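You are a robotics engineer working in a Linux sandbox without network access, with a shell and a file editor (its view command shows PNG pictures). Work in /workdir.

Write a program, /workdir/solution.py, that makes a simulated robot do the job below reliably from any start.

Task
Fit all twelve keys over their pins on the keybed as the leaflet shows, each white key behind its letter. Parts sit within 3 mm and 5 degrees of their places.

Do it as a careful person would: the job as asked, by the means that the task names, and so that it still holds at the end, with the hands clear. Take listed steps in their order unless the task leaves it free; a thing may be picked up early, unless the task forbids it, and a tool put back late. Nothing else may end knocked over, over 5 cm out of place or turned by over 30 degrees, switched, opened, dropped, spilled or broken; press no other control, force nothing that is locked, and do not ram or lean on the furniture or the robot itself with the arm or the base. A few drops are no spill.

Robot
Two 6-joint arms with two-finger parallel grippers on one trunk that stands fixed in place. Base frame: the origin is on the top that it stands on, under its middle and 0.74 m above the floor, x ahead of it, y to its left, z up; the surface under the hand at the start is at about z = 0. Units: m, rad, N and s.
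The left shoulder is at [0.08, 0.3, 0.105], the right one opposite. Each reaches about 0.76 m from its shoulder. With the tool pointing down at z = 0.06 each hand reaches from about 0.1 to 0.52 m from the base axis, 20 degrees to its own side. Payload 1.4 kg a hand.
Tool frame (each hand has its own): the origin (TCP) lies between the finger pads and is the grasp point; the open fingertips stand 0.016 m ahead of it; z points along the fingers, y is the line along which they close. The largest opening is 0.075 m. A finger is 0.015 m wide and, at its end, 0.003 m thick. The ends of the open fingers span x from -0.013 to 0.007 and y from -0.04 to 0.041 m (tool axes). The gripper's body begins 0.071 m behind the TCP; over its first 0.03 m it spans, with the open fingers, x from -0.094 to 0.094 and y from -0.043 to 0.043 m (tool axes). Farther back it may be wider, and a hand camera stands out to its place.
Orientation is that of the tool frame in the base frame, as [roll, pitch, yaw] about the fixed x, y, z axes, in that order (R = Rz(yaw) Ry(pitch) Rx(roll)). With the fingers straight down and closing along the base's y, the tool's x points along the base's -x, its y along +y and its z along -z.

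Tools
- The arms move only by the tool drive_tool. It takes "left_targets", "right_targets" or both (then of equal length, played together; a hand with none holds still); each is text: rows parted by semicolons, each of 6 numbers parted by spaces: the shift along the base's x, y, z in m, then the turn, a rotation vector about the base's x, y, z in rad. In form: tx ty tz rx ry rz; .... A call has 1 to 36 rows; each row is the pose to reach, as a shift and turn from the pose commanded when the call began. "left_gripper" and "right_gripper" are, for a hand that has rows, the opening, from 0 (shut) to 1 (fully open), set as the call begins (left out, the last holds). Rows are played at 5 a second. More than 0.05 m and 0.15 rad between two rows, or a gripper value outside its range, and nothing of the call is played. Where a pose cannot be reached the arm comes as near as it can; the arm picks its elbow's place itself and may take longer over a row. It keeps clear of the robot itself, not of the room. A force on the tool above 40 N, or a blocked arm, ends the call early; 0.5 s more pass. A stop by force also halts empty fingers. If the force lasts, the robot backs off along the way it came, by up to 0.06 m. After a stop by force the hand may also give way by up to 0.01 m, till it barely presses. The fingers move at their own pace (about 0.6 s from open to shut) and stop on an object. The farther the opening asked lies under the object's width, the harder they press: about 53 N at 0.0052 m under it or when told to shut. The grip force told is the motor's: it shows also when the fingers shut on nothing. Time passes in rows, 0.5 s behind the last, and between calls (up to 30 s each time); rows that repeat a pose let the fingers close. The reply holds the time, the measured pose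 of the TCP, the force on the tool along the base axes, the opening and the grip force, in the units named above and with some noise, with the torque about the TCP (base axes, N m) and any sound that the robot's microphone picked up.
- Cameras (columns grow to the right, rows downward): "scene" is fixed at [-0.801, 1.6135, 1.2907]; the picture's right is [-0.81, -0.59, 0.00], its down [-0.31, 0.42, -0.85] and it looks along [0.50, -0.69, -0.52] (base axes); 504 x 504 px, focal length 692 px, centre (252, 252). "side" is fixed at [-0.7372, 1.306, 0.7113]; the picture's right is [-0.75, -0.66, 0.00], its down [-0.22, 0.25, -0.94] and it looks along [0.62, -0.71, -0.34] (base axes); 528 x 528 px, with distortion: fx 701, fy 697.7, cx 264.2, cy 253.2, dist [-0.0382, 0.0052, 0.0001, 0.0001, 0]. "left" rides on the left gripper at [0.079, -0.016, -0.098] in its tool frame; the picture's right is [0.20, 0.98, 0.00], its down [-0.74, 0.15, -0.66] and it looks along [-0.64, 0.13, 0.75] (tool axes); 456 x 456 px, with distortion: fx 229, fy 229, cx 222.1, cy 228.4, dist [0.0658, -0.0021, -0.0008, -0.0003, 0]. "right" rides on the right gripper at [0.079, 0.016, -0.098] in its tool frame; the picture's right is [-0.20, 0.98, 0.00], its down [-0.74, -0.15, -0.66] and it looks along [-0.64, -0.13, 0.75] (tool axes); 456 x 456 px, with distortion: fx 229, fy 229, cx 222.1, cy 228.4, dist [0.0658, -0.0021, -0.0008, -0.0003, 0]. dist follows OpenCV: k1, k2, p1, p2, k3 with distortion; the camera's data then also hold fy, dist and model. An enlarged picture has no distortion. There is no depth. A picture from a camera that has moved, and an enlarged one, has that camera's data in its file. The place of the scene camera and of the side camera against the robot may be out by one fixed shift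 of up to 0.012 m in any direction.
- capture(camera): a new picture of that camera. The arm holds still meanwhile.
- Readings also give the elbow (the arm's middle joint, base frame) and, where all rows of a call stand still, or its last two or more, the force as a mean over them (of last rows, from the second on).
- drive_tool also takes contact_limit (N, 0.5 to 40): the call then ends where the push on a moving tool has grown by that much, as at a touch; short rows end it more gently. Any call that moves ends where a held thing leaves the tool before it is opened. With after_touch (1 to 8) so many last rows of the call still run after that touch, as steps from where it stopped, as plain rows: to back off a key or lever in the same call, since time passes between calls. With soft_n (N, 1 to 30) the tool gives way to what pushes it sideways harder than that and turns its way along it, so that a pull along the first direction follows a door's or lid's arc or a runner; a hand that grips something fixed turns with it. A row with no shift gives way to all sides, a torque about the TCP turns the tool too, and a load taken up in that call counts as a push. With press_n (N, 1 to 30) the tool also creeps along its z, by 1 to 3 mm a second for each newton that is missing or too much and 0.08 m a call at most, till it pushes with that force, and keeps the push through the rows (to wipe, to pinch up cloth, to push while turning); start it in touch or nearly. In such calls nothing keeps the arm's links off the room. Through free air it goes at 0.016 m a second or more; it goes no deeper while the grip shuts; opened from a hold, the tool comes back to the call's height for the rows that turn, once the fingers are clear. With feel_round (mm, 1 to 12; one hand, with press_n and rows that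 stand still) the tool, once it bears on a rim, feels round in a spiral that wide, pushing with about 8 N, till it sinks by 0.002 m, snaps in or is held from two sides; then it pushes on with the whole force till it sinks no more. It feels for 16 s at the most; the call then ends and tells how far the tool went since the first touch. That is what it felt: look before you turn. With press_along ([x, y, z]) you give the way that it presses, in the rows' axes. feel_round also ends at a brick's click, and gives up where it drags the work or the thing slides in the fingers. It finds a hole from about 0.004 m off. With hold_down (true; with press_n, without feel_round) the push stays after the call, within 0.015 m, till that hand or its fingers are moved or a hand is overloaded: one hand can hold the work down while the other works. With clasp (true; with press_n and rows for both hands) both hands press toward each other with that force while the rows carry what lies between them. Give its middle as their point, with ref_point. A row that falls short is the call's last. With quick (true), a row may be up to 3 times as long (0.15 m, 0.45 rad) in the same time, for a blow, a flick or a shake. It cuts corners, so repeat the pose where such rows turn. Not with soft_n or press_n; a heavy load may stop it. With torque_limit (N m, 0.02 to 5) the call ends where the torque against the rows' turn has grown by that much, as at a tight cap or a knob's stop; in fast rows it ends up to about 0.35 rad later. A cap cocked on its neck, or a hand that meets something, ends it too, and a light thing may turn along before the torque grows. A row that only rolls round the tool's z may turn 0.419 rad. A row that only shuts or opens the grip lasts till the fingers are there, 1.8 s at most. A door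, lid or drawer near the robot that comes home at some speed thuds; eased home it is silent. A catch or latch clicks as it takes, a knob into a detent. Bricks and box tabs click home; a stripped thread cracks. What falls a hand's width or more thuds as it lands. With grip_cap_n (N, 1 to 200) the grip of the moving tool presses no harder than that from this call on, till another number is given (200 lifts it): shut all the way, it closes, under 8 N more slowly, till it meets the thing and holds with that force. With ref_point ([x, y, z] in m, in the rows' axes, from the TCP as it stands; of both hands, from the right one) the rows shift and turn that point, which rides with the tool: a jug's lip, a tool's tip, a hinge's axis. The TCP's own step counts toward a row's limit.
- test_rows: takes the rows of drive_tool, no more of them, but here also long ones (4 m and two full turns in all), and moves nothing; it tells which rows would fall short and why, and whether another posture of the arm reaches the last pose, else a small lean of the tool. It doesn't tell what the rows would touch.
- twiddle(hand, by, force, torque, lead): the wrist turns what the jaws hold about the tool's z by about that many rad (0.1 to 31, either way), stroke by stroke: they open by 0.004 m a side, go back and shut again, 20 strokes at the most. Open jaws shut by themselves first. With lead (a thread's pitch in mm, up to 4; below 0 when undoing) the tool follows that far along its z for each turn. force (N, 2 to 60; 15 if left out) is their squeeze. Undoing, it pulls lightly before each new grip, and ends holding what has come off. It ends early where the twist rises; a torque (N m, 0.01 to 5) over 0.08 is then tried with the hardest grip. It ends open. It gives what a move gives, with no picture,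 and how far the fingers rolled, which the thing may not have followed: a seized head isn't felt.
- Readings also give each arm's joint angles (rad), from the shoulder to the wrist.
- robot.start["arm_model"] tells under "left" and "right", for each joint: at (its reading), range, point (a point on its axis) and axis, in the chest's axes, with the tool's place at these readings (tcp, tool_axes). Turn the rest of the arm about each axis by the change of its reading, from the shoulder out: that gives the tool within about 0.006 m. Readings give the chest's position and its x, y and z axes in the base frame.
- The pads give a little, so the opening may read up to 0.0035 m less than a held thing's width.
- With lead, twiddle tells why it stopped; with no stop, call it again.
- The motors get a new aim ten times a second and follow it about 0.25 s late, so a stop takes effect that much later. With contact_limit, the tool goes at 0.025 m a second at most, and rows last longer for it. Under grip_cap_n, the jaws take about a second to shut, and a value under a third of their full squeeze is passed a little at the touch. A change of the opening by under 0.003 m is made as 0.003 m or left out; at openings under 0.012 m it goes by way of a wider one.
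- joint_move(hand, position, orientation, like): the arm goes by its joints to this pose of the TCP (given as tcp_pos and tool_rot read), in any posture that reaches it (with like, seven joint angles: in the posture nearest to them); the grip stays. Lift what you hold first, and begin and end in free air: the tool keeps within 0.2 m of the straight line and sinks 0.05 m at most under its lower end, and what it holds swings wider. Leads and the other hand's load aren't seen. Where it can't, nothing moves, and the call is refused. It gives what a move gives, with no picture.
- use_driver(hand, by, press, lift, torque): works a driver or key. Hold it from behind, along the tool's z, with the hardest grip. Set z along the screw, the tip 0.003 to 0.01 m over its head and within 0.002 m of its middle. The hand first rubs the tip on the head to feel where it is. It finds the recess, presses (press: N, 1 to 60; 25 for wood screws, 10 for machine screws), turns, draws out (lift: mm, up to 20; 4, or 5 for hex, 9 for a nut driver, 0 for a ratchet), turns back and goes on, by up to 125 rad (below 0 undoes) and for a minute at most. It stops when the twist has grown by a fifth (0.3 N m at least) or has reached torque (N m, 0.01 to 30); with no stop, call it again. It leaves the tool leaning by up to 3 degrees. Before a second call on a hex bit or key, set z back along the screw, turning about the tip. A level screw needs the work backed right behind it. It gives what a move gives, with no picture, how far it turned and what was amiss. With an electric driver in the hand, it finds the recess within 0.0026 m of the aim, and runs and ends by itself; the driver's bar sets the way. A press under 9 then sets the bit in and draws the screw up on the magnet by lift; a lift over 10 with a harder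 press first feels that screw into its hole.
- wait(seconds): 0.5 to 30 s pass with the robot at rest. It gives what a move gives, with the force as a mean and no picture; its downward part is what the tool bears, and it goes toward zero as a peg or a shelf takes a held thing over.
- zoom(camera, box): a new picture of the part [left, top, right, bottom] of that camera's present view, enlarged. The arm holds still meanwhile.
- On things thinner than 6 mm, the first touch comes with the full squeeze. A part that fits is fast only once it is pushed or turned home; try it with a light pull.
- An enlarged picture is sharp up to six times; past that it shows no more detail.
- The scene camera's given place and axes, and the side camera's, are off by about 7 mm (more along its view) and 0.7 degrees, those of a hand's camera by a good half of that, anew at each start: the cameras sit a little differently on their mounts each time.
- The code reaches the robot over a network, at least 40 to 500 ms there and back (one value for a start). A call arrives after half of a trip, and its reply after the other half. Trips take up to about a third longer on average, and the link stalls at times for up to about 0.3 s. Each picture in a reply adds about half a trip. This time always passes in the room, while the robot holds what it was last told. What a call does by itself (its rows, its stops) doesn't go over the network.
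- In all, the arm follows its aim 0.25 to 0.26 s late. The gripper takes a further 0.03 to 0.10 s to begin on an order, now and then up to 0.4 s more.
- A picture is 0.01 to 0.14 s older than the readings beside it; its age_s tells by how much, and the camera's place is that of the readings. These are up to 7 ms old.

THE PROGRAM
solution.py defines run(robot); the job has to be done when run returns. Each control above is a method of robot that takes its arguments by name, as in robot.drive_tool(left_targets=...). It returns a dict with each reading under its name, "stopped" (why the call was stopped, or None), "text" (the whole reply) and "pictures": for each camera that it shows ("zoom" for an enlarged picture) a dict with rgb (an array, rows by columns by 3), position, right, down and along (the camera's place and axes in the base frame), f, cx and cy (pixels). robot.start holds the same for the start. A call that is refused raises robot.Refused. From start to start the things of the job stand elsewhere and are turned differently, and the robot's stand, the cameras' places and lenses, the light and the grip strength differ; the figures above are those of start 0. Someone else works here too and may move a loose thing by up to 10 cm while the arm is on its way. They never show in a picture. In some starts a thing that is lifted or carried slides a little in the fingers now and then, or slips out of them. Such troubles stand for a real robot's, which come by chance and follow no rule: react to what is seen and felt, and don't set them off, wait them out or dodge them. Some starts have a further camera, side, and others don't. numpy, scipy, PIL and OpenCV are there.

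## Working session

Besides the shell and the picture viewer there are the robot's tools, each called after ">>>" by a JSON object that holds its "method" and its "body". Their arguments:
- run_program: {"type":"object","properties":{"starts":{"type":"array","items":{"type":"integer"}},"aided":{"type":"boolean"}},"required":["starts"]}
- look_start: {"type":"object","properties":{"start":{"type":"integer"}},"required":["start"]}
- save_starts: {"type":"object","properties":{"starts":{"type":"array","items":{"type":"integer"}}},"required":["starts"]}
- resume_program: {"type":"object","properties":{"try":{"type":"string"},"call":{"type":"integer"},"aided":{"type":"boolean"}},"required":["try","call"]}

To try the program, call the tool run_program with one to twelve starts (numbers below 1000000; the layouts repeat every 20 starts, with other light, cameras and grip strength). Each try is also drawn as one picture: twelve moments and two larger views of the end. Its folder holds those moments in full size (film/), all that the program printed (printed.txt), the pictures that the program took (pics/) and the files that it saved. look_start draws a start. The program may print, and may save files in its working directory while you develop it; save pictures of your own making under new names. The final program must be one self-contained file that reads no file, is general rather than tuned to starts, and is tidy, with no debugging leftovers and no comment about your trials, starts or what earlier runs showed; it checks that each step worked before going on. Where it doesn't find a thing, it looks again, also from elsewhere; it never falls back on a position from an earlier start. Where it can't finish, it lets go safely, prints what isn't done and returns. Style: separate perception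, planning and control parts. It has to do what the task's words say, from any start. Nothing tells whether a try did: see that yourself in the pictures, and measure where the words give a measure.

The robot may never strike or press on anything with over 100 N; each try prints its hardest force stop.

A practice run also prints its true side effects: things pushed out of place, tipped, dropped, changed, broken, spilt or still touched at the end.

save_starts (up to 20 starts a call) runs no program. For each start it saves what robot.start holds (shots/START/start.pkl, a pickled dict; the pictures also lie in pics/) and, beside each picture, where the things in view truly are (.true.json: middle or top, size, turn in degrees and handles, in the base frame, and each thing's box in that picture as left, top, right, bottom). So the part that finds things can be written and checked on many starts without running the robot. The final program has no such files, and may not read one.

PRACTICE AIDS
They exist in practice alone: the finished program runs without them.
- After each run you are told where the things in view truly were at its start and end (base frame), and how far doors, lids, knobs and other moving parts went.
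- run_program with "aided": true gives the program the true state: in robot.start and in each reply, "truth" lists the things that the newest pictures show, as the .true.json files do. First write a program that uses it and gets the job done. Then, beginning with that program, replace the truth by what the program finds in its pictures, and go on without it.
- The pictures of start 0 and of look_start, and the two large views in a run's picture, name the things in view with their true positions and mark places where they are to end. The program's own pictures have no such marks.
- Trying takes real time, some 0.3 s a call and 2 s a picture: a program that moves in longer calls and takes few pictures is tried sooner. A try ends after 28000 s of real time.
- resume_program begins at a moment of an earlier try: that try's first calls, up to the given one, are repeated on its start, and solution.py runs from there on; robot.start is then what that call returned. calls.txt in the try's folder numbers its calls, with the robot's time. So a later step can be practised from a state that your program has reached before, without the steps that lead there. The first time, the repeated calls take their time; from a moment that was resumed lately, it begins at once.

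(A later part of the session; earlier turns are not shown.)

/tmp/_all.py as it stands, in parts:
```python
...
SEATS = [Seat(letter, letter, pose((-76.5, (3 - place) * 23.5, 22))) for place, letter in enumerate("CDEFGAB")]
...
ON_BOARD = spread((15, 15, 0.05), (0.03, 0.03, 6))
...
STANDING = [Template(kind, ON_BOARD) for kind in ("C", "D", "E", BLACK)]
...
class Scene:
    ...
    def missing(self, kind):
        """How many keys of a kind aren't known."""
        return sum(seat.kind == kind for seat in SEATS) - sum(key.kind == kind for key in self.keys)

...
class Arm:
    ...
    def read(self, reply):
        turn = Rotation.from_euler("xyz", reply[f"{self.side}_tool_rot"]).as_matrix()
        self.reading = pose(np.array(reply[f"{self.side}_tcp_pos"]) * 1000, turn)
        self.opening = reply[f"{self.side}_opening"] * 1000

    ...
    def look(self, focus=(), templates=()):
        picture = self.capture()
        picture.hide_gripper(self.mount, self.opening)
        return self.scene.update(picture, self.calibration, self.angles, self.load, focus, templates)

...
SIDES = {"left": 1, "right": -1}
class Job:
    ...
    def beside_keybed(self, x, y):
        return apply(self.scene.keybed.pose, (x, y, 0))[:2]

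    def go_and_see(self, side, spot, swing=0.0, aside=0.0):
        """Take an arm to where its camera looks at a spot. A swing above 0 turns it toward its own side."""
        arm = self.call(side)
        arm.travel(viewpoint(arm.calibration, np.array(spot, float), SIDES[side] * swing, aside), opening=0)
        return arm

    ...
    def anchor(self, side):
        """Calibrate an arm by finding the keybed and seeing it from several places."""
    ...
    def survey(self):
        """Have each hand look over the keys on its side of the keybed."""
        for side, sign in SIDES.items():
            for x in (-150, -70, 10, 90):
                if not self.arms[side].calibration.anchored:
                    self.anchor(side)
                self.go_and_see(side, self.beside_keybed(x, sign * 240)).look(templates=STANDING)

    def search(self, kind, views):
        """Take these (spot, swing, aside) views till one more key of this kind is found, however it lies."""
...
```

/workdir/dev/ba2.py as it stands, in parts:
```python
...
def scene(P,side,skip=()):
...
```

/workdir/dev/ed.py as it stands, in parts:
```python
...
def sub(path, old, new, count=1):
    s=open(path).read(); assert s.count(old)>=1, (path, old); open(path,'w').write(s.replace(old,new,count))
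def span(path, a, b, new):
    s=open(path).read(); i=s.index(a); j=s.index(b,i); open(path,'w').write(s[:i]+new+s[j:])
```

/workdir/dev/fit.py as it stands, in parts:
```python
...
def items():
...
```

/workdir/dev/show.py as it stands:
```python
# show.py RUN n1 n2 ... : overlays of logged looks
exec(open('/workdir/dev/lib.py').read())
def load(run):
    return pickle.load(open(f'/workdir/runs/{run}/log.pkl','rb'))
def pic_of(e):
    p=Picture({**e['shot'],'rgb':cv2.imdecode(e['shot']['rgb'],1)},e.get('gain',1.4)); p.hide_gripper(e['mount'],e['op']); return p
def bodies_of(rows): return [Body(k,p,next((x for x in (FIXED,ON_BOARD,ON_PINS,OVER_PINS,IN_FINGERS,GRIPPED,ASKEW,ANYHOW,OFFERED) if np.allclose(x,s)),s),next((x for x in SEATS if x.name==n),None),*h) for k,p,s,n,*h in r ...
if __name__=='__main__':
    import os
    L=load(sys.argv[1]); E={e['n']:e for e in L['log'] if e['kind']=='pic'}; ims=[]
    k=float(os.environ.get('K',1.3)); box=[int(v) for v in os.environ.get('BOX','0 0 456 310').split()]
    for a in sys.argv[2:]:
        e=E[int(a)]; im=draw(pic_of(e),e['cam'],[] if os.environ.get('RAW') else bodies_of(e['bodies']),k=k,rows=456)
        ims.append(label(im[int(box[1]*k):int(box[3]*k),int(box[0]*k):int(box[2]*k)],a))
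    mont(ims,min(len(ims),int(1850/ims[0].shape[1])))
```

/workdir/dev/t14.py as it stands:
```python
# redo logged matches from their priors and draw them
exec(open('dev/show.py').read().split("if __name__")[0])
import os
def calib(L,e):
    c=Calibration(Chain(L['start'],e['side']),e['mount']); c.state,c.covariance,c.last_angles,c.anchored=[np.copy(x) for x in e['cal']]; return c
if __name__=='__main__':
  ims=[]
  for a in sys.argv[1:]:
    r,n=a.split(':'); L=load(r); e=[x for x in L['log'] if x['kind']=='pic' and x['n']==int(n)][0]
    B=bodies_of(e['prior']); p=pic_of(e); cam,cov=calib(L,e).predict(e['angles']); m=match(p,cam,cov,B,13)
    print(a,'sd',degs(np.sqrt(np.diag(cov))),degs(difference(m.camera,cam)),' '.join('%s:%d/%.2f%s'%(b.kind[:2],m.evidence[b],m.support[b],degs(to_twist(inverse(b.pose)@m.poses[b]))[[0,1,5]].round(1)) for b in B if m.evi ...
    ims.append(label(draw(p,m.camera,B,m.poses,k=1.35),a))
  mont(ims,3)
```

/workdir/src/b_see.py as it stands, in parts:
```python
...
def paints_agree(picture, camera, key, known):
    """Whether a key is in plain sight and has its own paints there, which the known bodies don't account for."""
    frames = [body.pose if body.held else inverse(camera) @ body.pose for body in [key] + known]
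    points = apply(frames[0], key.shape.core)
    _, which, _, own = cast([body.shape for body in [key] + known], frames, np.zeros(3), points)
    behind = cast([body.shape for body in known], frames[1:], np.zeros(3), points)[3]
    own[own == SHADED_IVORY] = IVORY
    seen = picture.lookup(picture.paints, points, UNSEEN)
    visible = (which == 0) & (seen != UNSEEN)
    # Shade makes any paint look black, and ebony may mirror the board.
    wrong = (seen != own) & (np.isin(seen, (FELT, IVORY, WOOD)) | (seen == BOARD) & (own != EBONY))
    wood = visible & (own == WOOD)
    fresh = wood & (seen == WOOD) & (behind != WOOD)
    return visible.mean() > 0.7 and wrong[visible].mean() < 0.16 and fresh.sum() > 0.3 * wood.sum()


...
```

```bash
cd /workdir; cat src/d_control.py
```

```text
# ======================================================================================================================
# Control
# ======================================================================================================================

TOUCH = 28.0
EMPTY_GRIP = 6.0
HOVER = 23.0


class Arm:
    """An arm with its gripper and its camera. Poses of the tool are its true ones, as far as they are known."""

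    def __init__(self, robot, side, scene):
        self.robot, self.side, self.scene, self.load = robot, side, scene, None
        self.chain = Chain(robot.start, side)
        self.read(robot.start)
        self.command = self.reading
        shot = robot.start["pictures"][side]
        self.nominal_mount = inverse(self.reading) @ self.camera_reading(shot)
        self.gain = Picture(shot).gain
        self.mount, self.mount_fit = find_mount(Picture(shot), self.opening, self.nominal_mount)
        self.calibration = Calibration(self.chain, self.mount)

    @staticmethod
    def camera_reading(shot):
        return pose(np.array(shot["position"]) * 1000, nearest_rotation([shot["right"], shot["down"], shot["along"]]))

    @property
    def angles(self):
        return self.chain.solve(self.reading)

    @property
    def tool(self):
        return self.calibration.tool(self.angles)

    @property
    def carried(self):
        """The held key's kind and its pose in the tool's frame."""
        return self.load and (self.load.kind, self.mount @ self.load.pose)

    def tool_for(self, frame):
        """The pose of the tool that puts the held key at this one."""
        return frame @ inverse(self.carried[1])

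    def order(self, control, **options):
        try:
            return control(**options)
        except self.robot.Refused as refusal:
            raise Setback(f"a call was refused ({refusal})") from refusal

    def read(self, reply):
        turn = Rotation.from_euler("xyz", reply[f"{self.side}_tool_rot"]).as_matrix()
        self.reading = pose(np.array(reply[f"{self.side}_tcp_pos"]) * 1000, turn)
        self.opening = reply[f"{self.side}_opening"] * 1000

    def capture(self):
        shot = self.order(self.robot.capture, camera=self.side)["pictures"][self.side]
        self.reading = self.camera_reading(shot) @ inverse(self.nominal_mount)
        picture = Picture(shot, self.gain)
        self.gain = picture.gain
        return picture

    def look(self, focus=(), templates=()):
        picture = self.capture()
        picture.hide_gripper(self.mount, self.opening)
        return self.scene.update(picture, self.calibration, self.angles, self.load, focus, templates)

    def look_at_fingers(self):
        """Try for a better estimate of the camera's place on the tool."""
        mount, fit = find_mount(self.capture(), self.opening, self.nominal_mount)
        if fit > self.mount_fit:
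            self.mount, self.mount_fit, self.calibration = mount, fit, Calibration(self.chain, mount)

    def play(self, readings, opening=None, **options):
        """Drive through poses given as the arm reads them, and return whether it got to the end unhindered."""
        rows = [difference(reading, self.command) / (1000, 1000, 1000, 1, 1, 1) for reading in readings]
        options[f"{self.side}_targets"] = "; ".join(" ".join(f"{value:.5f}" for value in row) for row in rows)
        if opening is not None:
            options[f"{self.side}_gripper"] = opening / FULL_OPENING
        reply = self.order(self.robot.drive_tool, **options)
        self.read(reply)
        through = not reply["stopped"] and not any("out of reach" in name for name in reply)
        self.command = between(readings[-1], self.reading, 0.4) if through else self.reading
        if self.load and (self.opening < EMPTY_GRIP or "left the" in str(reply["stopped"])):
            self.scene.lose(self.unload())
            raise Setback("the key has slipped from the fingers")
        return through

    def follow(self, path, stride=30.0, opening=None, **options):
        """Move the tool through these poses, by at most the stride in a row."""
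        readings = [self.command]
        for tool in path:
            start, goal = readings[-1], self.chain.forward(self.calibration.nearest_angles(tool))[0]
            step = difference(goal, start)
            count = 1 + int(max(np.linalg.norm(step[:3]) / stride, np.linalg.norm(step[3:]) / 0.13))
            readings += [between(start, goal, (row + 1) / count) for row in range(count)]
        readings = readings[1:] + readings[-1:]
        parts = [readings[first:first + 36] for first in range(0, len(readings) - 1, 35)]
        return all(self.play(part, opening, **options) for part in parts)

    def rise(self, height):
        self.follow([raised(self.tool, height)], 8.0)

    def lower(self, goal, stride=4.0):
        """Move gently to a pose nearby, and stop at a touch."""
        return self.follow([goal], stride, contact_limit=TOUCH)

    def withdraw(self):
        """Take the empty hand back the way its fingers point, till it is clear."""
        self.follow([backed_off(self.scene, self.tool)], 8.0)

    def travel(self, goal, opening=None):
        """Go up clear of everything, and over to the goal or as near above it as is clear."""
        lift = lift_needed(self.scene, self.tool, self.carried)
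        if lift > 3:
            self.rise(lift)
        path = route(self.scene, self.calibration, self.tool, goal, self.carried)[1:]
        if not self.follow(path, opening=None if self.load else opening):
            raise Setback(f"the {self.side} arm didn't get through")

    def park(self):
        """Go to a place in front of the arm's own shoulder, out of the other arm's way."""
        place = pose(self.chain.points[0] * (1, 1.1, 0) + (250, 0, 125)) @ POINTING_DOWN
        if np.linalg.norm(self.tool[:3, 3] - place[:3, 3]) > 40:
            self.travel(place)

    def set_fingers(self, opening):
        self.play([self.command] * 4, opening)

    def unload(self):
        """Count the held key as loose from now on, at the place where the fingers have it."""
        key = self.load
        key.pose, key.slack, key.held, self.load = self.tool @ self.carried[1], ON_BOARD, False, None
        return key

    def release(self, play):
        key = self.unload()
        self.set_fingers(self.opening + play)
        return key

    def reach_round(self, key, grasp):
        """Bring the open fingers round a key by sight. At least one picture must show it clearly."""
        certainty = 0.85 if key.slack is ON_BOARD and not key.face else 0.65
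        self.travel(backed_off(self.scene, key.pose @ grasp.tool), grasp.width + grasp.play)
        certain = False
        for attempt in range(7):
            before, seen = key.centre, self.look([key])
            certain |= seen.confirms(key, certainty)
            goal = key.pose @ grasp.tool
            miss = np.abs(to_twist(inverse(goal) @ self.tool))
            arrived = (miss[:3] < (2.5, min(2.5, grasp.play / 5), 1.2 + 0.3 * attempt)).all()
            if key not in self.scene.keys or np.linalg.norm(key.centre - before) > 15:
                raise Setback("the key isn't where it was")
            if not seen.confirms(key, certainty - 0.25) or (arrived and not certain):
                self.scene.lose(key)
                raise Setback("the key doesn't look as expected")
            if miss[0] > 6 or miss[1] > grasp.play / 4 or np.linalg.norm(miss[3:]) > 3 * DEG:
                self.follow([backed_off(self.scene, self.tool), backed_off(self.scene, goal)], 8.0)
            elif arrived:
                return
            elif not self.lower(goal, 5.0):
                raise Setback("the fingers met something beside the key")
        raise Setback("the hand doesn't settle at the key")

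    def grip(self, key, grasp):
        in_tool = grasp.squared(inverse(self.tool) @ key.pose)
        self.set_fingers(0)
        if not -4.5 < self.opening - grasp.width < 2.5:
            self.set_fingers(grasp.width + grasp.play)
            self.withdraw()
            self.scene.lose(key)
            raise Setback("the fingers didn't shut on the key")
        key.pose, key.slack, key.held, self.load = inverse(self.mount) @ in_tool, IN_FINGERS, True, key

    def pick(self, key, grasp):
        self.reach_round(key, grasp)
        self.grip(key, grasp)
        self.rise(lift_needed(self.scene, self.tool, self.carried))
        self.sight_load()

    def watch_load(self):
        """Look at the held key in the open, where enough of it is seen to tell whether it has slid."""
        key, seen = self.load, self.look([self.load])
        if seen.confirms(key):
            if key.slack is IN_FINGERS or np.abs(hole_errors(key.kind, seen.poses[key], key.pose)).max() > 0.6:
                key.pose, key.slack = seen.poses[key], GRIPPED
        return seen

    def sight_load(self, in_the_open=True, landmark=None):
        """The held key's pose by a new picture, which must also show the landmark if one is given."""
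        seen = self.watch_load() if in_the_open else self.look()
        if seen.denies(self.load) or (in_the_open and not seen.confirms(self.load)):
            raise Setback("the key isn't in the fingers as it was")
        if landmark and not seen.confirms(landmark):
            raise Setback("the keybed doesn't look as expected")
        return seen.camera @ self.load.pose

    def lay_down(self, place):
        self.travel(self.tool_for(place))
        self.watch_load()
        if room_at(self.scene, self.load, [place])[0] < STOPOVER_ROOM / 2:
            raise Setback("the place for the key isn't free")
        self.lower(self.tool_for(raised(place, -1.5)))
        key = self.release(16)
        key.pose = key.flat_pose
        self.withdraw()
        if not self.look([key]).confirms(key, 0.8):
            self.scene.lose(key)

    def put_away(self):
        self.load.slack = IN_FINGERS
        self.lay_down(place_to_put_down(self.scene, self.calibration, self.load, self.carried[1]))

    def align(self, place, height, frame):
        """Bring the held key by sight from where it was last seen to this height over a place; tell where it gets."""
        goal = raised(place, height)
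        for turn in range(5):
            errors = hole_errors(self.load.kind, frame, goal)
            near = (np.abs(errors) < np.array([1.1, 0.8, 2.2]) + 0.1 * turn).all()
            if near or (turn > 1 and errors[:, 2].max() < -3):
                break
            tool = self.tool_for(goal)
            self.follow([raised(tool, 4)] * int(errors[:, 2].mean() > -3) + [tool], 3.0, contact_limit=TOUCH)
            frame = self.sight_load(height >= HOVER, self.scene.keybed)
        return frame

    def insert(self, seat):
        """Lower the held key till both pins are in it, and let it go."""
        place, keybed = self.scene.place_of(seat), self.scene.keybed
        self.travel(self.tool_for(place))
        for shift in (0, 0, 1.5, -1.5):
            aim = place @ pose((shift, sidestep(self.scene, seat), 0))
            frame = self.align(aim, HOVER, self.sight_load(True, keybed))
            frame = self.align(aim, PIN_LENGTH + 3, frame)
            if height_over(seat.kind, frame, place) < PIN_LENGTH + 7:
                seated = self.tool_for(aim)
                clear = max(0.0, -release_room(self.scene, seated, self.opening + RELEASE_PLAY))
                self.lower(raised(seated, clear - 2), 2.5)
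                frame = self.sight_load(False, keybed)
            if height_over(seat.kind, frame, place) < PIN_LENGTH - 2:
                self.scene.fit(self.release(RELEASE_PLAY), seat)
                return self.rise(lift_needed(self.scene, self.tool))
            self.rise(HOVER + 8 - height_over(seat.kind, frame, place))
            self.load.slack = IN_FINGERS
        raise Setback("the key doesn't go over its pins")

    def press(self, key):
        """Push a key down its pins with the shut fingertips."""
        tool = key.pose @ Grasp(key.kind, 0, STATIONS[key.kind][0], 3, PITCHES[0]).tool
        self.travel(tool, 0)
        self.look()
        self.lower(tool, 2.5)
        self.rise(lift_needed(self.scene, self.tool))

    def hand_over(self, goal, taker, grasp):
        """Hold the key at the goal for the other arm to take it."""
        self.travel(self.tool_for(goal))
        offered = Body(self.load.kind, self.sight_load(), OFFERED, face=grasp.face)
        self.scene.keys.append(offered)
        try:
            taker.reach_round(offered, grasp)
            taker.grip(offered, grasp)
        except Setback:
            taker.withdraw()
            self.scene.drop(offered)
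            raise
        self.scene.drop(self.release(20))
        self.follow([self.tool @ pose((0, 0, -45))], 8.0)
        self.park()
        taker.sight_load()
```

```bash
cd /workdir; cat src/e_job.py; cat src/z_debug.py; cat exp/e9.py; cat build.sh
```

```text
# ======================================================================================================================
# The job
# ======================================================================================================================

SIDES = {"left": 1, "right": -1}


class Job:
    def __init__(self, robot):
        self.scene = Scene()
        self.arms = {side: Arm(robot, side, self.scene) for side in SIDES}
        self.stuck = []

    def call(self, side):
        """The arm of this side, with the other one out of its way."""
        for arm in self.arms.values():
            if arm.side != side:
                arm.park()
        return self.arms[side]

    def nearest_side(self, spot):
        return min(self.arms, key=lambda side: np.linalg.norm(self.arms[side].chain.points[0, :2] - spot[:2]))

    def beside_keybed(self, x, y):
        return apply(self.scene.keybed.pose, (x, y, 0))[:2]

    def go_and_see(self, side, spot, swing=0.0, aside=0.0):
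        """Take an arm to where its camera looks at a spot. A swing above 0 turns it toward its own side."""
        arm = self.call(side)
        arm.travel(viewpoint(arm.calibration, np.array(spot, float), SIDES[side] * swing, aside), opening=0)
        return arm

    def check_mounts(self):
        """Where the fingers' outline isn't clear in the first picture, see them against other backgrounds."""
        for (side, arm), spot in product(self.arms.items(), ((260, 200), (320, 100), (400, 300))):
            if arm.mount_fit < 0.45:
                self.call(side).travel(viewpoint(arm.calibration, np.array(spot) * (1, SIDES[side])))
                arm.look_at_fingers()

    def anchor(self, side):
        """Calibrate an arm by finding the keybed and seeing it from several places."""
        sign, calibration = SIDES[side], self.arms[side].calibration
        spots = [self.beside_keybed(-50, 0)] if self.scene.keybed else []
        for spot in spots + list(product((320, 260, 400), sign * np.array([70, 0, 150, -70]))):
            self.go_and_see(side, spot, 0.3).look()
            if calibration.anchored:
                for x, y, swing in ((-40, 50, -0.2), (-90, 90, 0.4), (-100, 170, 0.0)):
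                    self.go_and_see(side, self.beside_keybed(x, sign * y), swing).look()
            if calibration.anchored:
                return
        raise Setback(f"the {side} camera doesn't find the keybed")

    def survey(self):
        """Have each hand look over the keys on its side of the keybed."""
        for side, sign in SIDES.items():
            for x in (-150, -70, 10, 90):
                if not self.arms[side].calibration.anchored:
                    self.anchor(side)
                self.go_and_see(side, self.beside_keybed(x, sign * 240)).look(templates=STANDING)

    def search(self, kind, views):
        """Take these (spot, swing, aside) views till one more key of this kind is found, however it lies."""
        missing = self.scene.missing(kind)
        for view in views:
            if not missing or self.scene.missing(kind) < missing:
                break
            others = [fallen(other)[:4] for other in KEY_SHAPES if other != kind and self.scene.missing(other)]
            self.go_and_see(self.nearest_side(view[0]), *view).look(templates=sum(others, STANDING + fallen(kind)))

    def has_fallen_on(self, seat):
        """Whether both hands see a key on the pins of a seat that was free. If so, it counts as fitted."""
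        key = Body(seat.kind, self.scene.place_of(seat), ON_PINS, seat)
        self.scene.keys.append(key)
        try:
            views = list(islice(self.views_of([key], key.centre), 2))
        finally:
            self.scene.drop(key)
        if not all(seen.confirms(key, 0.8) and is_over_pins(key.kind, seen.poses[key], key.pose) for seen in views):
            return False
        self.scene.keys.append(key)
        self.verify(key)
        return True

    def recover(self, kind, spot):
        """Look for a key that was last seen at a spot: first on the seats there, then all round."""
        seats = [seat for seat in self.unfilled(SEATS) if seat.kind == kind
                 and np.linalg.norm((apply(self.scene.place_of(seat), KEY_SHAPES[kind].centre) - spot)[:2]) < 30]
        if self.scene.missing(kind) and not any(map(self.has_fallen_on, seats)):
            spots = spot[:2] + np.array([(0, 0), (-60, 0), (60, 0)])
            self.search(kind, product(spots, (0.0, 0.8, -0.8), (60, -60)))

    def get_ready(self):
        """Put right what a setback has left: a doubted calibration, a key still in a hand, a key lost from sight."""
        for side, arm in self.arms.items():
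            if not arm.calibration.anchored:
                self.anchor(side)
            if arm.load:
                self.call(side).put_away()
        while self.scene.last_seen:
            self.recover(*self.scene.last_seen.popitem())

    def find(self, seat):
        """The nearest loose key that belongs on this seat and isn't known to be stuck."""
        if not self.scene.loose(seat.kind):
            places = product((0.0, 0.9, -0.9), (240, -240, 130, -130, 350, -350, 0), (-10, -110, 90, -200))
            self.search(seat.kind, [(self.beside_keybed(x, y), swing) for swing, y, x in places])
        keys = [key for key in self.scene.loose(seat.kind) if key not in self.stuck]
        return min(keys, key=lambda key: np.linalg.norm(key.centre - self.scene.place_of(seat)[:3, 3]), default=None)

    def advance(self, key, seat):
        """Bring a key one transfer nearer to its seat."""
        if is_over_pins(key.kind, key.pose, self.scene.place_of(seat)):
            self.scene.fit(key, seat)
            return self.verify(key)
        calibrations = {side: arm.calibration for side, arm in self.arms.items()}
        transfer = Planner(self.scene, calibrations, key, seat).next_transfer()
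        arm = self.call(transfer.side)
        arm.pick(key, transfer.grasp)
        if transfer.taker:
            arm.hand_over(transfer.goal, self.arms[transfer.taker.side], transfer.taker.grasp)
        elif transfer.is_stopover:
            arm.lay_down(transfer.goal)
        else:
            arm.insert(seat)
            if not is_home(arm.look([key]), key):
                self.verify(key)

    def views_of(self, keys, spot):
        """Matches of keys on the keybed, as one hand after the other sees them from aside."""
        for swing, side in product((-0.5, 0.1), SIDES):
            yield self.go_and_see(side, spot, swing).look(keys)

    def verify(self, key, may_press=True):
        """Look closely at a key that may not be home. Press it if it is just high; count it as loose if it is off."""
        views = []
        for seen in self.views_of([key], key.centre):
            if is_home(seen, key):
                return
            if seen.shows(key):
                views.append(seen)
        if not views:
            raise Setback("the key can't be seen")
        seen = max(views, key=lambda seen: seen.support[key])
        if may_press and seen.confirms(key) and is_over_pins(key.kind, seen.poses[key], key.pose):
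            self.call(self.nearest_side(key.centre)).press(key)
            return self.verify(key, False)
        key.pose, key.slack, key.seat = seen.poses[key], ASKEW, None
        if not seen.confirms(key, 0.8):
            self.scene.lose(key)
        raise Setback("the key doesn't sit on its pins")

    def fill(self, seat):
        for _ in range(12):
            try:
                self.get_ready()
                key = None if self.scene.occupant(seat) else self.find(seat)
                if not key:
                    return
                self.advance(key, seat)
            except Setback as setback:
                print(f"Key {seat.name}: {setback}.")
                if isinstance(setback, Stuck):
                    self.stuck.append(key)

    def inspect(self):
        """Look over all keys on the keybed once more, and closely at those that seem to be off."""
        keys = [key for key in self.scene.keys if key.seat]
        views = list(islice(self.views_of(keys, self.scene.keybed.centre), 2))
        for key in keys:
            verdicts = [is_home(seen, key) for seen in views if seen.shows(key)]
            if not verdicts or not all(verdicts):
                with suppress(Setback):
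                    self.verify(key)

    def unfilled(self, seats):
        return [seat for seat in seats if not self.scene.occupant(seat)]

    def work(self):
        """The white keys come first. Keys that give trouble are found afresh and tried again after the others."""
        self.check_mounts()
        self.survey()
        for seats in [[seat for seat in SEATS if seat.kind != BLACK]] * 2 + [SEATS] * 2:
            if self.unfilled(seats):
                while self.stuck:
                    self.scene.lose(self.stuck.pop())
                for seat in self.unfilled(seats):
                    self.fill(seat)
                self.inspect()

    def finish(self):
        """Empty the hands, take them away and tell what is left to do."""
        for side, arm in self.arms.items():
            for _ in range(3):
                with suppress(Setback):
                    if arm.load:
                        self.call(side).put_away()
                    arm.park()
        missing = ", ".join(seat.name for seat in self.unfilled(SEATS))
        print(f"Not done: the keys {missing} aren't fitted." if missing else "All twelve keys are fitted.")


def run(robot):
    job = Job(robot)
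    try:
        job.work()
    except Exception as error:
        print(f"Stopping early: {error}.")
    job.finish()


# ---- debug ----
import sys, pickle, time, traceback, copy
LOG = []; SAID = []; T0 = [0.0]; NCALL = [0]
def _f(v, n=1): return '(' + ' '.join(f'{x:.{n}f}' for x in np.ravel(v)) + ')'
def _d(t): return _f(np.asarray(t) * [1, 1, 1, 1 / DEG, 1 / DEG, 1 / DEG])
def P(*a): LOG.append(dict(kind='text', text=' '.join(str(x) for x in a), n=NCALL[0]))
_print = print
def print(*a):
    P('PRINT', *a); SAID.append(f'[{NCALL[0]}] ' + ' '.join(map(str, a)))
class Spy:
    def __init__(s, r): s.r = r; s.start = r.start; s.Refused = r.Refused; s.last = None
    def __getattr__(s, name):
        def call(**k):
            NCALL[0] += 1; rep = getattr(s.r, name)(**k); s.last = rep
            if name == 'drive_tool':
                h = 'left' if 'left_targets' in k else 'right'; rows = k[h + '_targets'].split(';')
                odd = [str(v)[:90] for kk, v in rep.items() if 'reach' in kk or 'sound' in kk or 'hear' in kk]
                P('   drive', h[0], len(rows), _d(np.array(rows[-1].split(), float) * [1000, 1000, 1000, 1, 1, 1]), {kk: v for kk, v in k.items() if 'targets' not in kk} or '', 'F', _f(rep[h + '_wrist_force'], 0), 'op', round(rep[h + '_opening'] * 1000, 1), 't', rep['time_s'], rep['stopped'] or '', odd or '')
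            return rep
        return call
_look = Arm.look
def look(s, focus=(), templates=()):
    before = list(s.scene.keys); s0 = s.scene.resting() + [s.load] * bool(s.load); pred = s.tool @ s.mount; t = time.time(); prior = [copy.copy(b) for b in s.scene.resting() + [s.load] * bool(s.load)]; cal = copy.deepcopy(s.calibration)
    m = _look(s, focus, templates); explore = bool(templates)
    shot = s.robot.last['pictures'][s.side]
    bodies = [replace(b, pose=m.poses[b]) for b in m.poses]
    LOG.append(dict(kind='pic', gain=s.gain, n=NCALL[0], side=s.side, shot={**shot, 'rgb': cv2.imencode('.png', np.asarray(shot['rgb']))[1]}, mount=s.mount, op=s.opening, cam=m.camera, angles=s.angles,
                    cal=(cal.state, cal.covariance, cal.last_angles, cal.anchored), truth=s.robot.last.get('truth'), focus=[i for i, b in enumerate(s0) if b in focus], ntemp=len(templates),
                    prior=[(b.kind, b.pose, b.slack, b.seat and b.seat.name, b.held, b.face) for b in prior], bodies=[(b.kind, b.pose, b.slack, b.seat and b.seat.name, b.held, b.face) for b in bodies]))
    P('  look', s.side[0], '%.1fs' % (time.time() - t), _d(difference(m.camera, pred)), ' '.join('%s%s:%d/%.2f' % ('*' if b.held else '' if b in before or b.kind == 'keybed' else '+', b.kind[:2] + ('^%d' % b.face) * bool(b.face), m.evidence[b], m.support[b]) for b in m.support if m.evidence[b] > 20 and (b.held or b in focus or b not in before or m.support[b] < .7 or explore)),
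      ('GONE ' + str([k.kind for k in before if k not in s.scene.keys])) * any(k not in s.scene.keys for k in before),
      '' if s.calibration.anchored else 'UNANCHORED', '' if m.evidence else 'EMPTY', ('hand ' + _d(to_twist(inverse(POINTING_DOWN) @ s.mount @ m.poses[s.load]))) if s.load and s.load in m.poses else '')
    return m
Arm.look = look
_he = hole_errors
_ih = is_home
def is_home(m, k):
    r = _ih(m, k)
    if k in m.support and (not r or sys._getframe(1).f_code.co_name != 'inspect'): e = _he(k.kind, m.poses[k], k.pose); P('    holes off', k.seat.name.replace(' sharp', '#'), _f(-e[0], 2), _f(-e[1], 2), '%d/%d%%' % (m.evidence[k], 100 * m.support[k]), '' if r else 'NOT HOME')
    return r
_wl = Arm.watch_load
def watch_load(arm):
    before, tight = arm.load.pose, arm.load.slack is GRIPPED; m = _wl(arm); d = _he(arm.load.kind, before, arm.load.pose)
    if np.abs(d).max() > (1.5 if tight else 4.5): print('slid' if tight else 'gripped', arm.load.kind, _f(d))
    return m
Arm.watch_load = watch_load
_sl = Arm.sight_load
def sight_load(arm, *a):
    f = _sl(arm, *a)
    near = min(SEATS, key=lambda x: np.linalg.norm(arm.scene.place_of(x)[:3, 3] - f[:3, 3])); e = -_he(arm.load.kind, f, arm.scene.place_of(near))
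    if np.abs(e[:, :2]).max() < 10: P('    at', _f(e[0], 1), _f(e[1], 1))
    return f
Arm.sight_load = sight_load
_nt = Planner.next_transfer
def next_transfer(s):
    t = time.time(); r = _nt(s); g = r.grasp
    P('PLAN %.1fs' % (time.time() - t), r.side, 'face', g.face, 'station', g.station, 'bite %.1f' % g.bite, 'pitch', g.pitch, 'rev' * g.reverse, 'play', g.play, 'stopover' * r.is_stopover, 'handover' * bool(r.taker))
    return r
Planner.next_transfer = next_transfer
def _trace(cls, name):
    f = getattr(cls, name)
    def g(s, *a, **k):
        P(name.upper(), getattr(s, 'side', ''), *[x.side if isinstance(x, Arm) else x.name if isinstance(x, Seat) else x.kind + _f(x.centre, 0) if isinstance(x, Body) else _f(x[:3, 3], 0) if isinstance(x, np.ndarray) and x.ndim == 2 else '' if isinstance(x, (list, Grasp)) else _f(x, 0) if isinstance(x, np.ndarray) else x for x in a]); r = f(s, *a, **k); return r
    setattr(cls, name, g)
for _n in 'go_and_see anchor fill verify inspect search finish'.split(): _trace(Job, _n)
for _n in 'pick lay_down insert align release press put_away hand_over reach_round'.split(): _trace(Arm, _n)
def _rows(B): return [(b.kind, b.pose, b.slack, b.seat and b.seat.name, b.held, b.face) for b in B]
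def snapshot(job):
    LOG.append(dict(kind='snap', n=NCALL[0], bodies=_rows([job.scene.keybed] + job.scene.keys), ground=job.scene.ground.paint.astype(np.uint8),
                    arms={k: copy.deepcopy({**{a: v for a, v in vars(arm).items() if isinstance(v, (np.ndarray, float))}, 'cal': {a: v for a, v in vars(arm.calibration).items() if a != 'chain'}}) for k, arm in job.arms.items()}))
_fill = Job.fill
def fill(s, *a):
    snapshot(s); return _fill(s, *a)
Job.fill = fill
_work = Job.work
def work(s):
    try: _work(s)
    except Exception as x: P(traceback.format_exc()); print("CRASH", repr(x)); raise
Job.work = work
_run = run
def run(robot):
    try: _run(Spy(robot))
    except Exception as x: P(traceback.format_exc()); print("CRASH", repr(x))
    finally:
        pickle.dump(dict(log=LOG, start={k: v for k, v in robot.start.items()}), open('log.pkl', 'wb'))
        open('log.txt', 'w').write('\n'.join(f"{e['n']:4d} {e['text']}" for e in LOG if e['kind'] == 'text'))
        _print(len(SAID) - 1, 'messages', *[x[:70] for x in SAID[:-1] if 'DROP' not in x][:3 * (len(SAID) < 6)], *SAID[-1:])

# experiment: let go of each key at most once, at a random moment of the carry, to practise the recovery
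_play0 = Arm.play
RNG = [None]; DROPPED = []; SEAT = [None]
_fill1 = Job.fill
def fill(s, seat):
    SEAT[0] = seat; return _fill1(s, seat)
Job.fill = fill
def play(s, readings, opening=None, **o):
    RNG[0] = RNG[0] or np.random.default_rng(int(np.asarray(s.robot.start['pictures']['left']['rgb']).sum()))
    far = np.linalg.norm(readings[-1][:2, 3] - readings[0][:2, 3]) > 40
    if s.load and SEAT[0] not in DROPPED and len(readings) > 3 and RNG[0].random() < (0.5 if far else 0.04):
        i = RNG[0].integers(1, len(readings) - 1); DROPPED.append(SEAT[0])
        _play0(s, readings[:i], **o)
        key = s.load; f = s.tool @ s.carried[1]; print('DROP', key.kind, _f(apply(f, key.shape.centre), 0), 'yaw %.0f' % (heading(f) / DEG)); s.load = None
        _play0(s, readings[i:i + 2], s.opening + 6); s.load = key
        return _play0(s, [s.command] * 4, 0)
    return _play0(s, readings, opening, **o)
Arm.play = play
#!/bin/bash
# build.sh [dev]: join the parts into solution.py
cd /workdir; cat src/[a-y]_*.py > solution.py
[ "$1" = dev ] && cat src/z_debug.py >> solution.py
[ -n "$2" ] && cat $2 >> solution.py
python -m py_compile solution.py && wc -l solution.py
```

```bash
cd /workdir; cat dev/t20.py; ls runs | tail -80 | tr '\n' ' '; cat dev/ed.py; cat dev/f.sh; df -h /workdir | tail -1
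```

```text
# replay all exploring looks of the first survey with the present code, from an empty list of keys
exec(open('dev/t14.py').read().split("if __name__=='__main__':\n  ims")[0])
for r in sys.argv[1:]:
    L=load(r); first=[e['n'] for e in L['log'] if e['kind']=='snap'][0]; sc=Scene(); t=time.time(); low=[]
    for e in L['log']:
        if e['kind']=='pic' and e['n']<=first and e['bodies']:
            sc.keybed=bodies_of(e['bodies'])[0]; c=calib(L,e)
            m=sc.update(pic_of(e),c,e["angles"],None,(),STANDING); low+=['%d:%s%d/%.2f'%(e['n'],b.kind[:2],m.evidence[b],m.support[b]) for b in m.support if m.evidence[b]>40 and m.support[b]<.8]
    print(r,'%.0fs'%(time.time()-t),len(sc.keys),''.join(sorted(k.kind[0] for k in sc.keys)),low)
002_start6 003_start6 004_start6 005_start6 006_start3 006_start6 007_start0 007_start1 007_start2 007_start3 007_start4 007_start5 007_start7 007_start8 008_start1 009_start2 009_start3 009_start4 010_start0 010_start1 010_start2 010_start3 011_start2 012_start3 012_start4 013_start0 013_start1 013_start10 013_start9 014_start11 014_start12 014_start13 014_start14 014_start15 014_start16 014_start20 014_start6 015_start13 015_start14 015_start15 015_start17 015_start18 015_start19 015_start20 015_start21 015_start22 015_start23 015_start24 015_start6 016_start13 016_start22 016_start23 016_start25 016_start40 016_start6 018_start100 018_start101 018_start102 018_start103 018_start104 018_start105 018_start120 018_start25 019_start121 019_start122 019_start123 019_start124 019_start125 019_start126 019_start127 019_start140 A,B,C,D,E,Z=['/workdir/src/'+n+'.py' for n in 'a_base b_see c_plan d_control e_job z_debug'.split()]
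def sub(path, old, new, count=1):
    s=open(path).read(); assert s.count(old)>=1, (path, old); open(path,'w').write(s.replace(old,new,count))
def span(path, a, b, new):
    s=open(path).read(); i=s.index(a); j=s.index(b,i); open(path,'w').write(s[:i]+new+s[j:])
f () 
{ 
    awk -v a=$2 -v b=$3 '$1+0>=a && $1+0<=b' runs/$1/log.txt | sed "s/{'contact_limit': 28.0}/c/; s/{'[a-z]*_gripper': \([0-9.]\{3,4\}\)[0-9]*}/g\1/; s/ t [0-9.]* / /; s/   */ /g" | cut -c1-170
}
/dev/vda        252G  8.4G   73G  11% /
```

```bash
cd /workdir; export OMP_NUM_THREADS=1 OPENBLAS_NUM_THREADS=1
cat > /tmp/e.py <<'EOF'
exec(open('/workdir/dev/ed.py').read())
sub(B, '''    return visible.mean() > 0.7 and wrong[visible].mean() < 0.16 and fresh.sum() > 0.3 * wood.sum()
''', '''    in_sight = (which == 0).mean() > 0.7 and visible.mean() > (0.5 if key.slack is ON_BOARD else 0.7)
    return in_sight and wrong[visible].mean() < 0.16 and fresh.sum() > 0.3 * wood.sum()
''')
span(E, '    def survey(self):', '    def search(self', '''    def survey(self):
        """Have each hand look over the keys on its side of the keybed, and from elsewhere while some are missing."""
        for swing, (side, sign), x in product((0.0, 0.6), SIDES.items(), (-150, -70, 10, 90)):
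            if not swing or len(self.scene.keys) < len(SEATS):
                if not self.arms[side].calibration.anchored:
                    self.anchor(side)
                self.go_and_see(side, self.beside_keybed(x, sign * 240), swing).look(templates=STANDING)

''')
EOF
python /tmp/e.py; ./build.sh dev; cat dev/t14.py | head -30
(python dev/t20.py 019_start121 019_start122 019_start123 019_start124 019_start125 019_start126 019_start127 019_start140 > /tmp/o1 2>&1 &
python dev/t20.py 018_start100 018_start101 018_start102 018_start103 018_start104 018_start105 018_start120 018_start25 > /tmp/o2 2>&1; wait); cat /tmp/o1 /tmp/o2
```

```text
1908 solution.py
# redo logged matches from their priors and draw them
exec(open('dev/show.py').read().split("if __name__")[0])
import os
def calib(L,e):
    c=Calibration(Chain(L['start'],e['side']),e['mount']); c.state,c.covariance,c.last_angles,c.anchored=[np.copy(x) for x in e['cal']]; return c
if __name__=='__main__':
  ims=[]
  for a in sys.argv[1:]:
    r,n=a.split(':'); L=load(r); e=[x for x in L['log'] if x['kind']=='pic' and x['n']==int(n)][0]
    B=bodies_of(e['prior']); p=pic_of(e); cam,cov=calib(L,e).predict(e['angles']); m=match(p,cam,cov,B,13)
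    print(a,'sd',degs(np.sqrt(np.diag(cov))),degs(difference(m.camera,cam)),' '.join('%s:%d/%.2f%s'%(b.kind[:2],m.evidence[b],m.support[b],degs(to_twist(inverse(b.pose)@m.poses[b]))[[0,1,5]].round(1)) for b in B if m.evidence[b]>20))
    ims.append(label(draw(p,m.camera,B,m.poses,k=1.35),a))
  mont(ims,3)
019_start121 47s 12 ABCDEFGbbbbb ['28:bl47/0.74']
019_start122 49s 12 ABCDEFGbbbbb []
019_start123 47s 12 ABCDEFGbbbbb []
019_start124 41s 12 ABCDEFGbbbbb []
019_start125 51s 12 ABCDEFGbbbbb ['28:bl47/0.61']
019_start126 47s 12 ABCDEFGbbbbb ['32:bl45/0.76']
019_start127 45s 12 ABCDEFGbbbbb []
019_start140 44s 12 ABCDEFGbbbbb []
018_start100 49s 12 ABCDEFGbbbbb []
018_start101 45s 12 ABCDEFGbbbbb []
018_start102 43s 12 ABCDEFGbbbbb ['28:bl48/0.64']
018_start103 35s 12 ABCDEFGbbbbb []
018_start104 48s 12 ABCDEFGbbbbb []
018_start105 49s 12 ABCDEFGbbbbb ['28:bl51/0.73']
018_start120 50s 12 ABCDEFGbbbbb []
018_start25 47s 12 ABCDEFGbbbbb []
```

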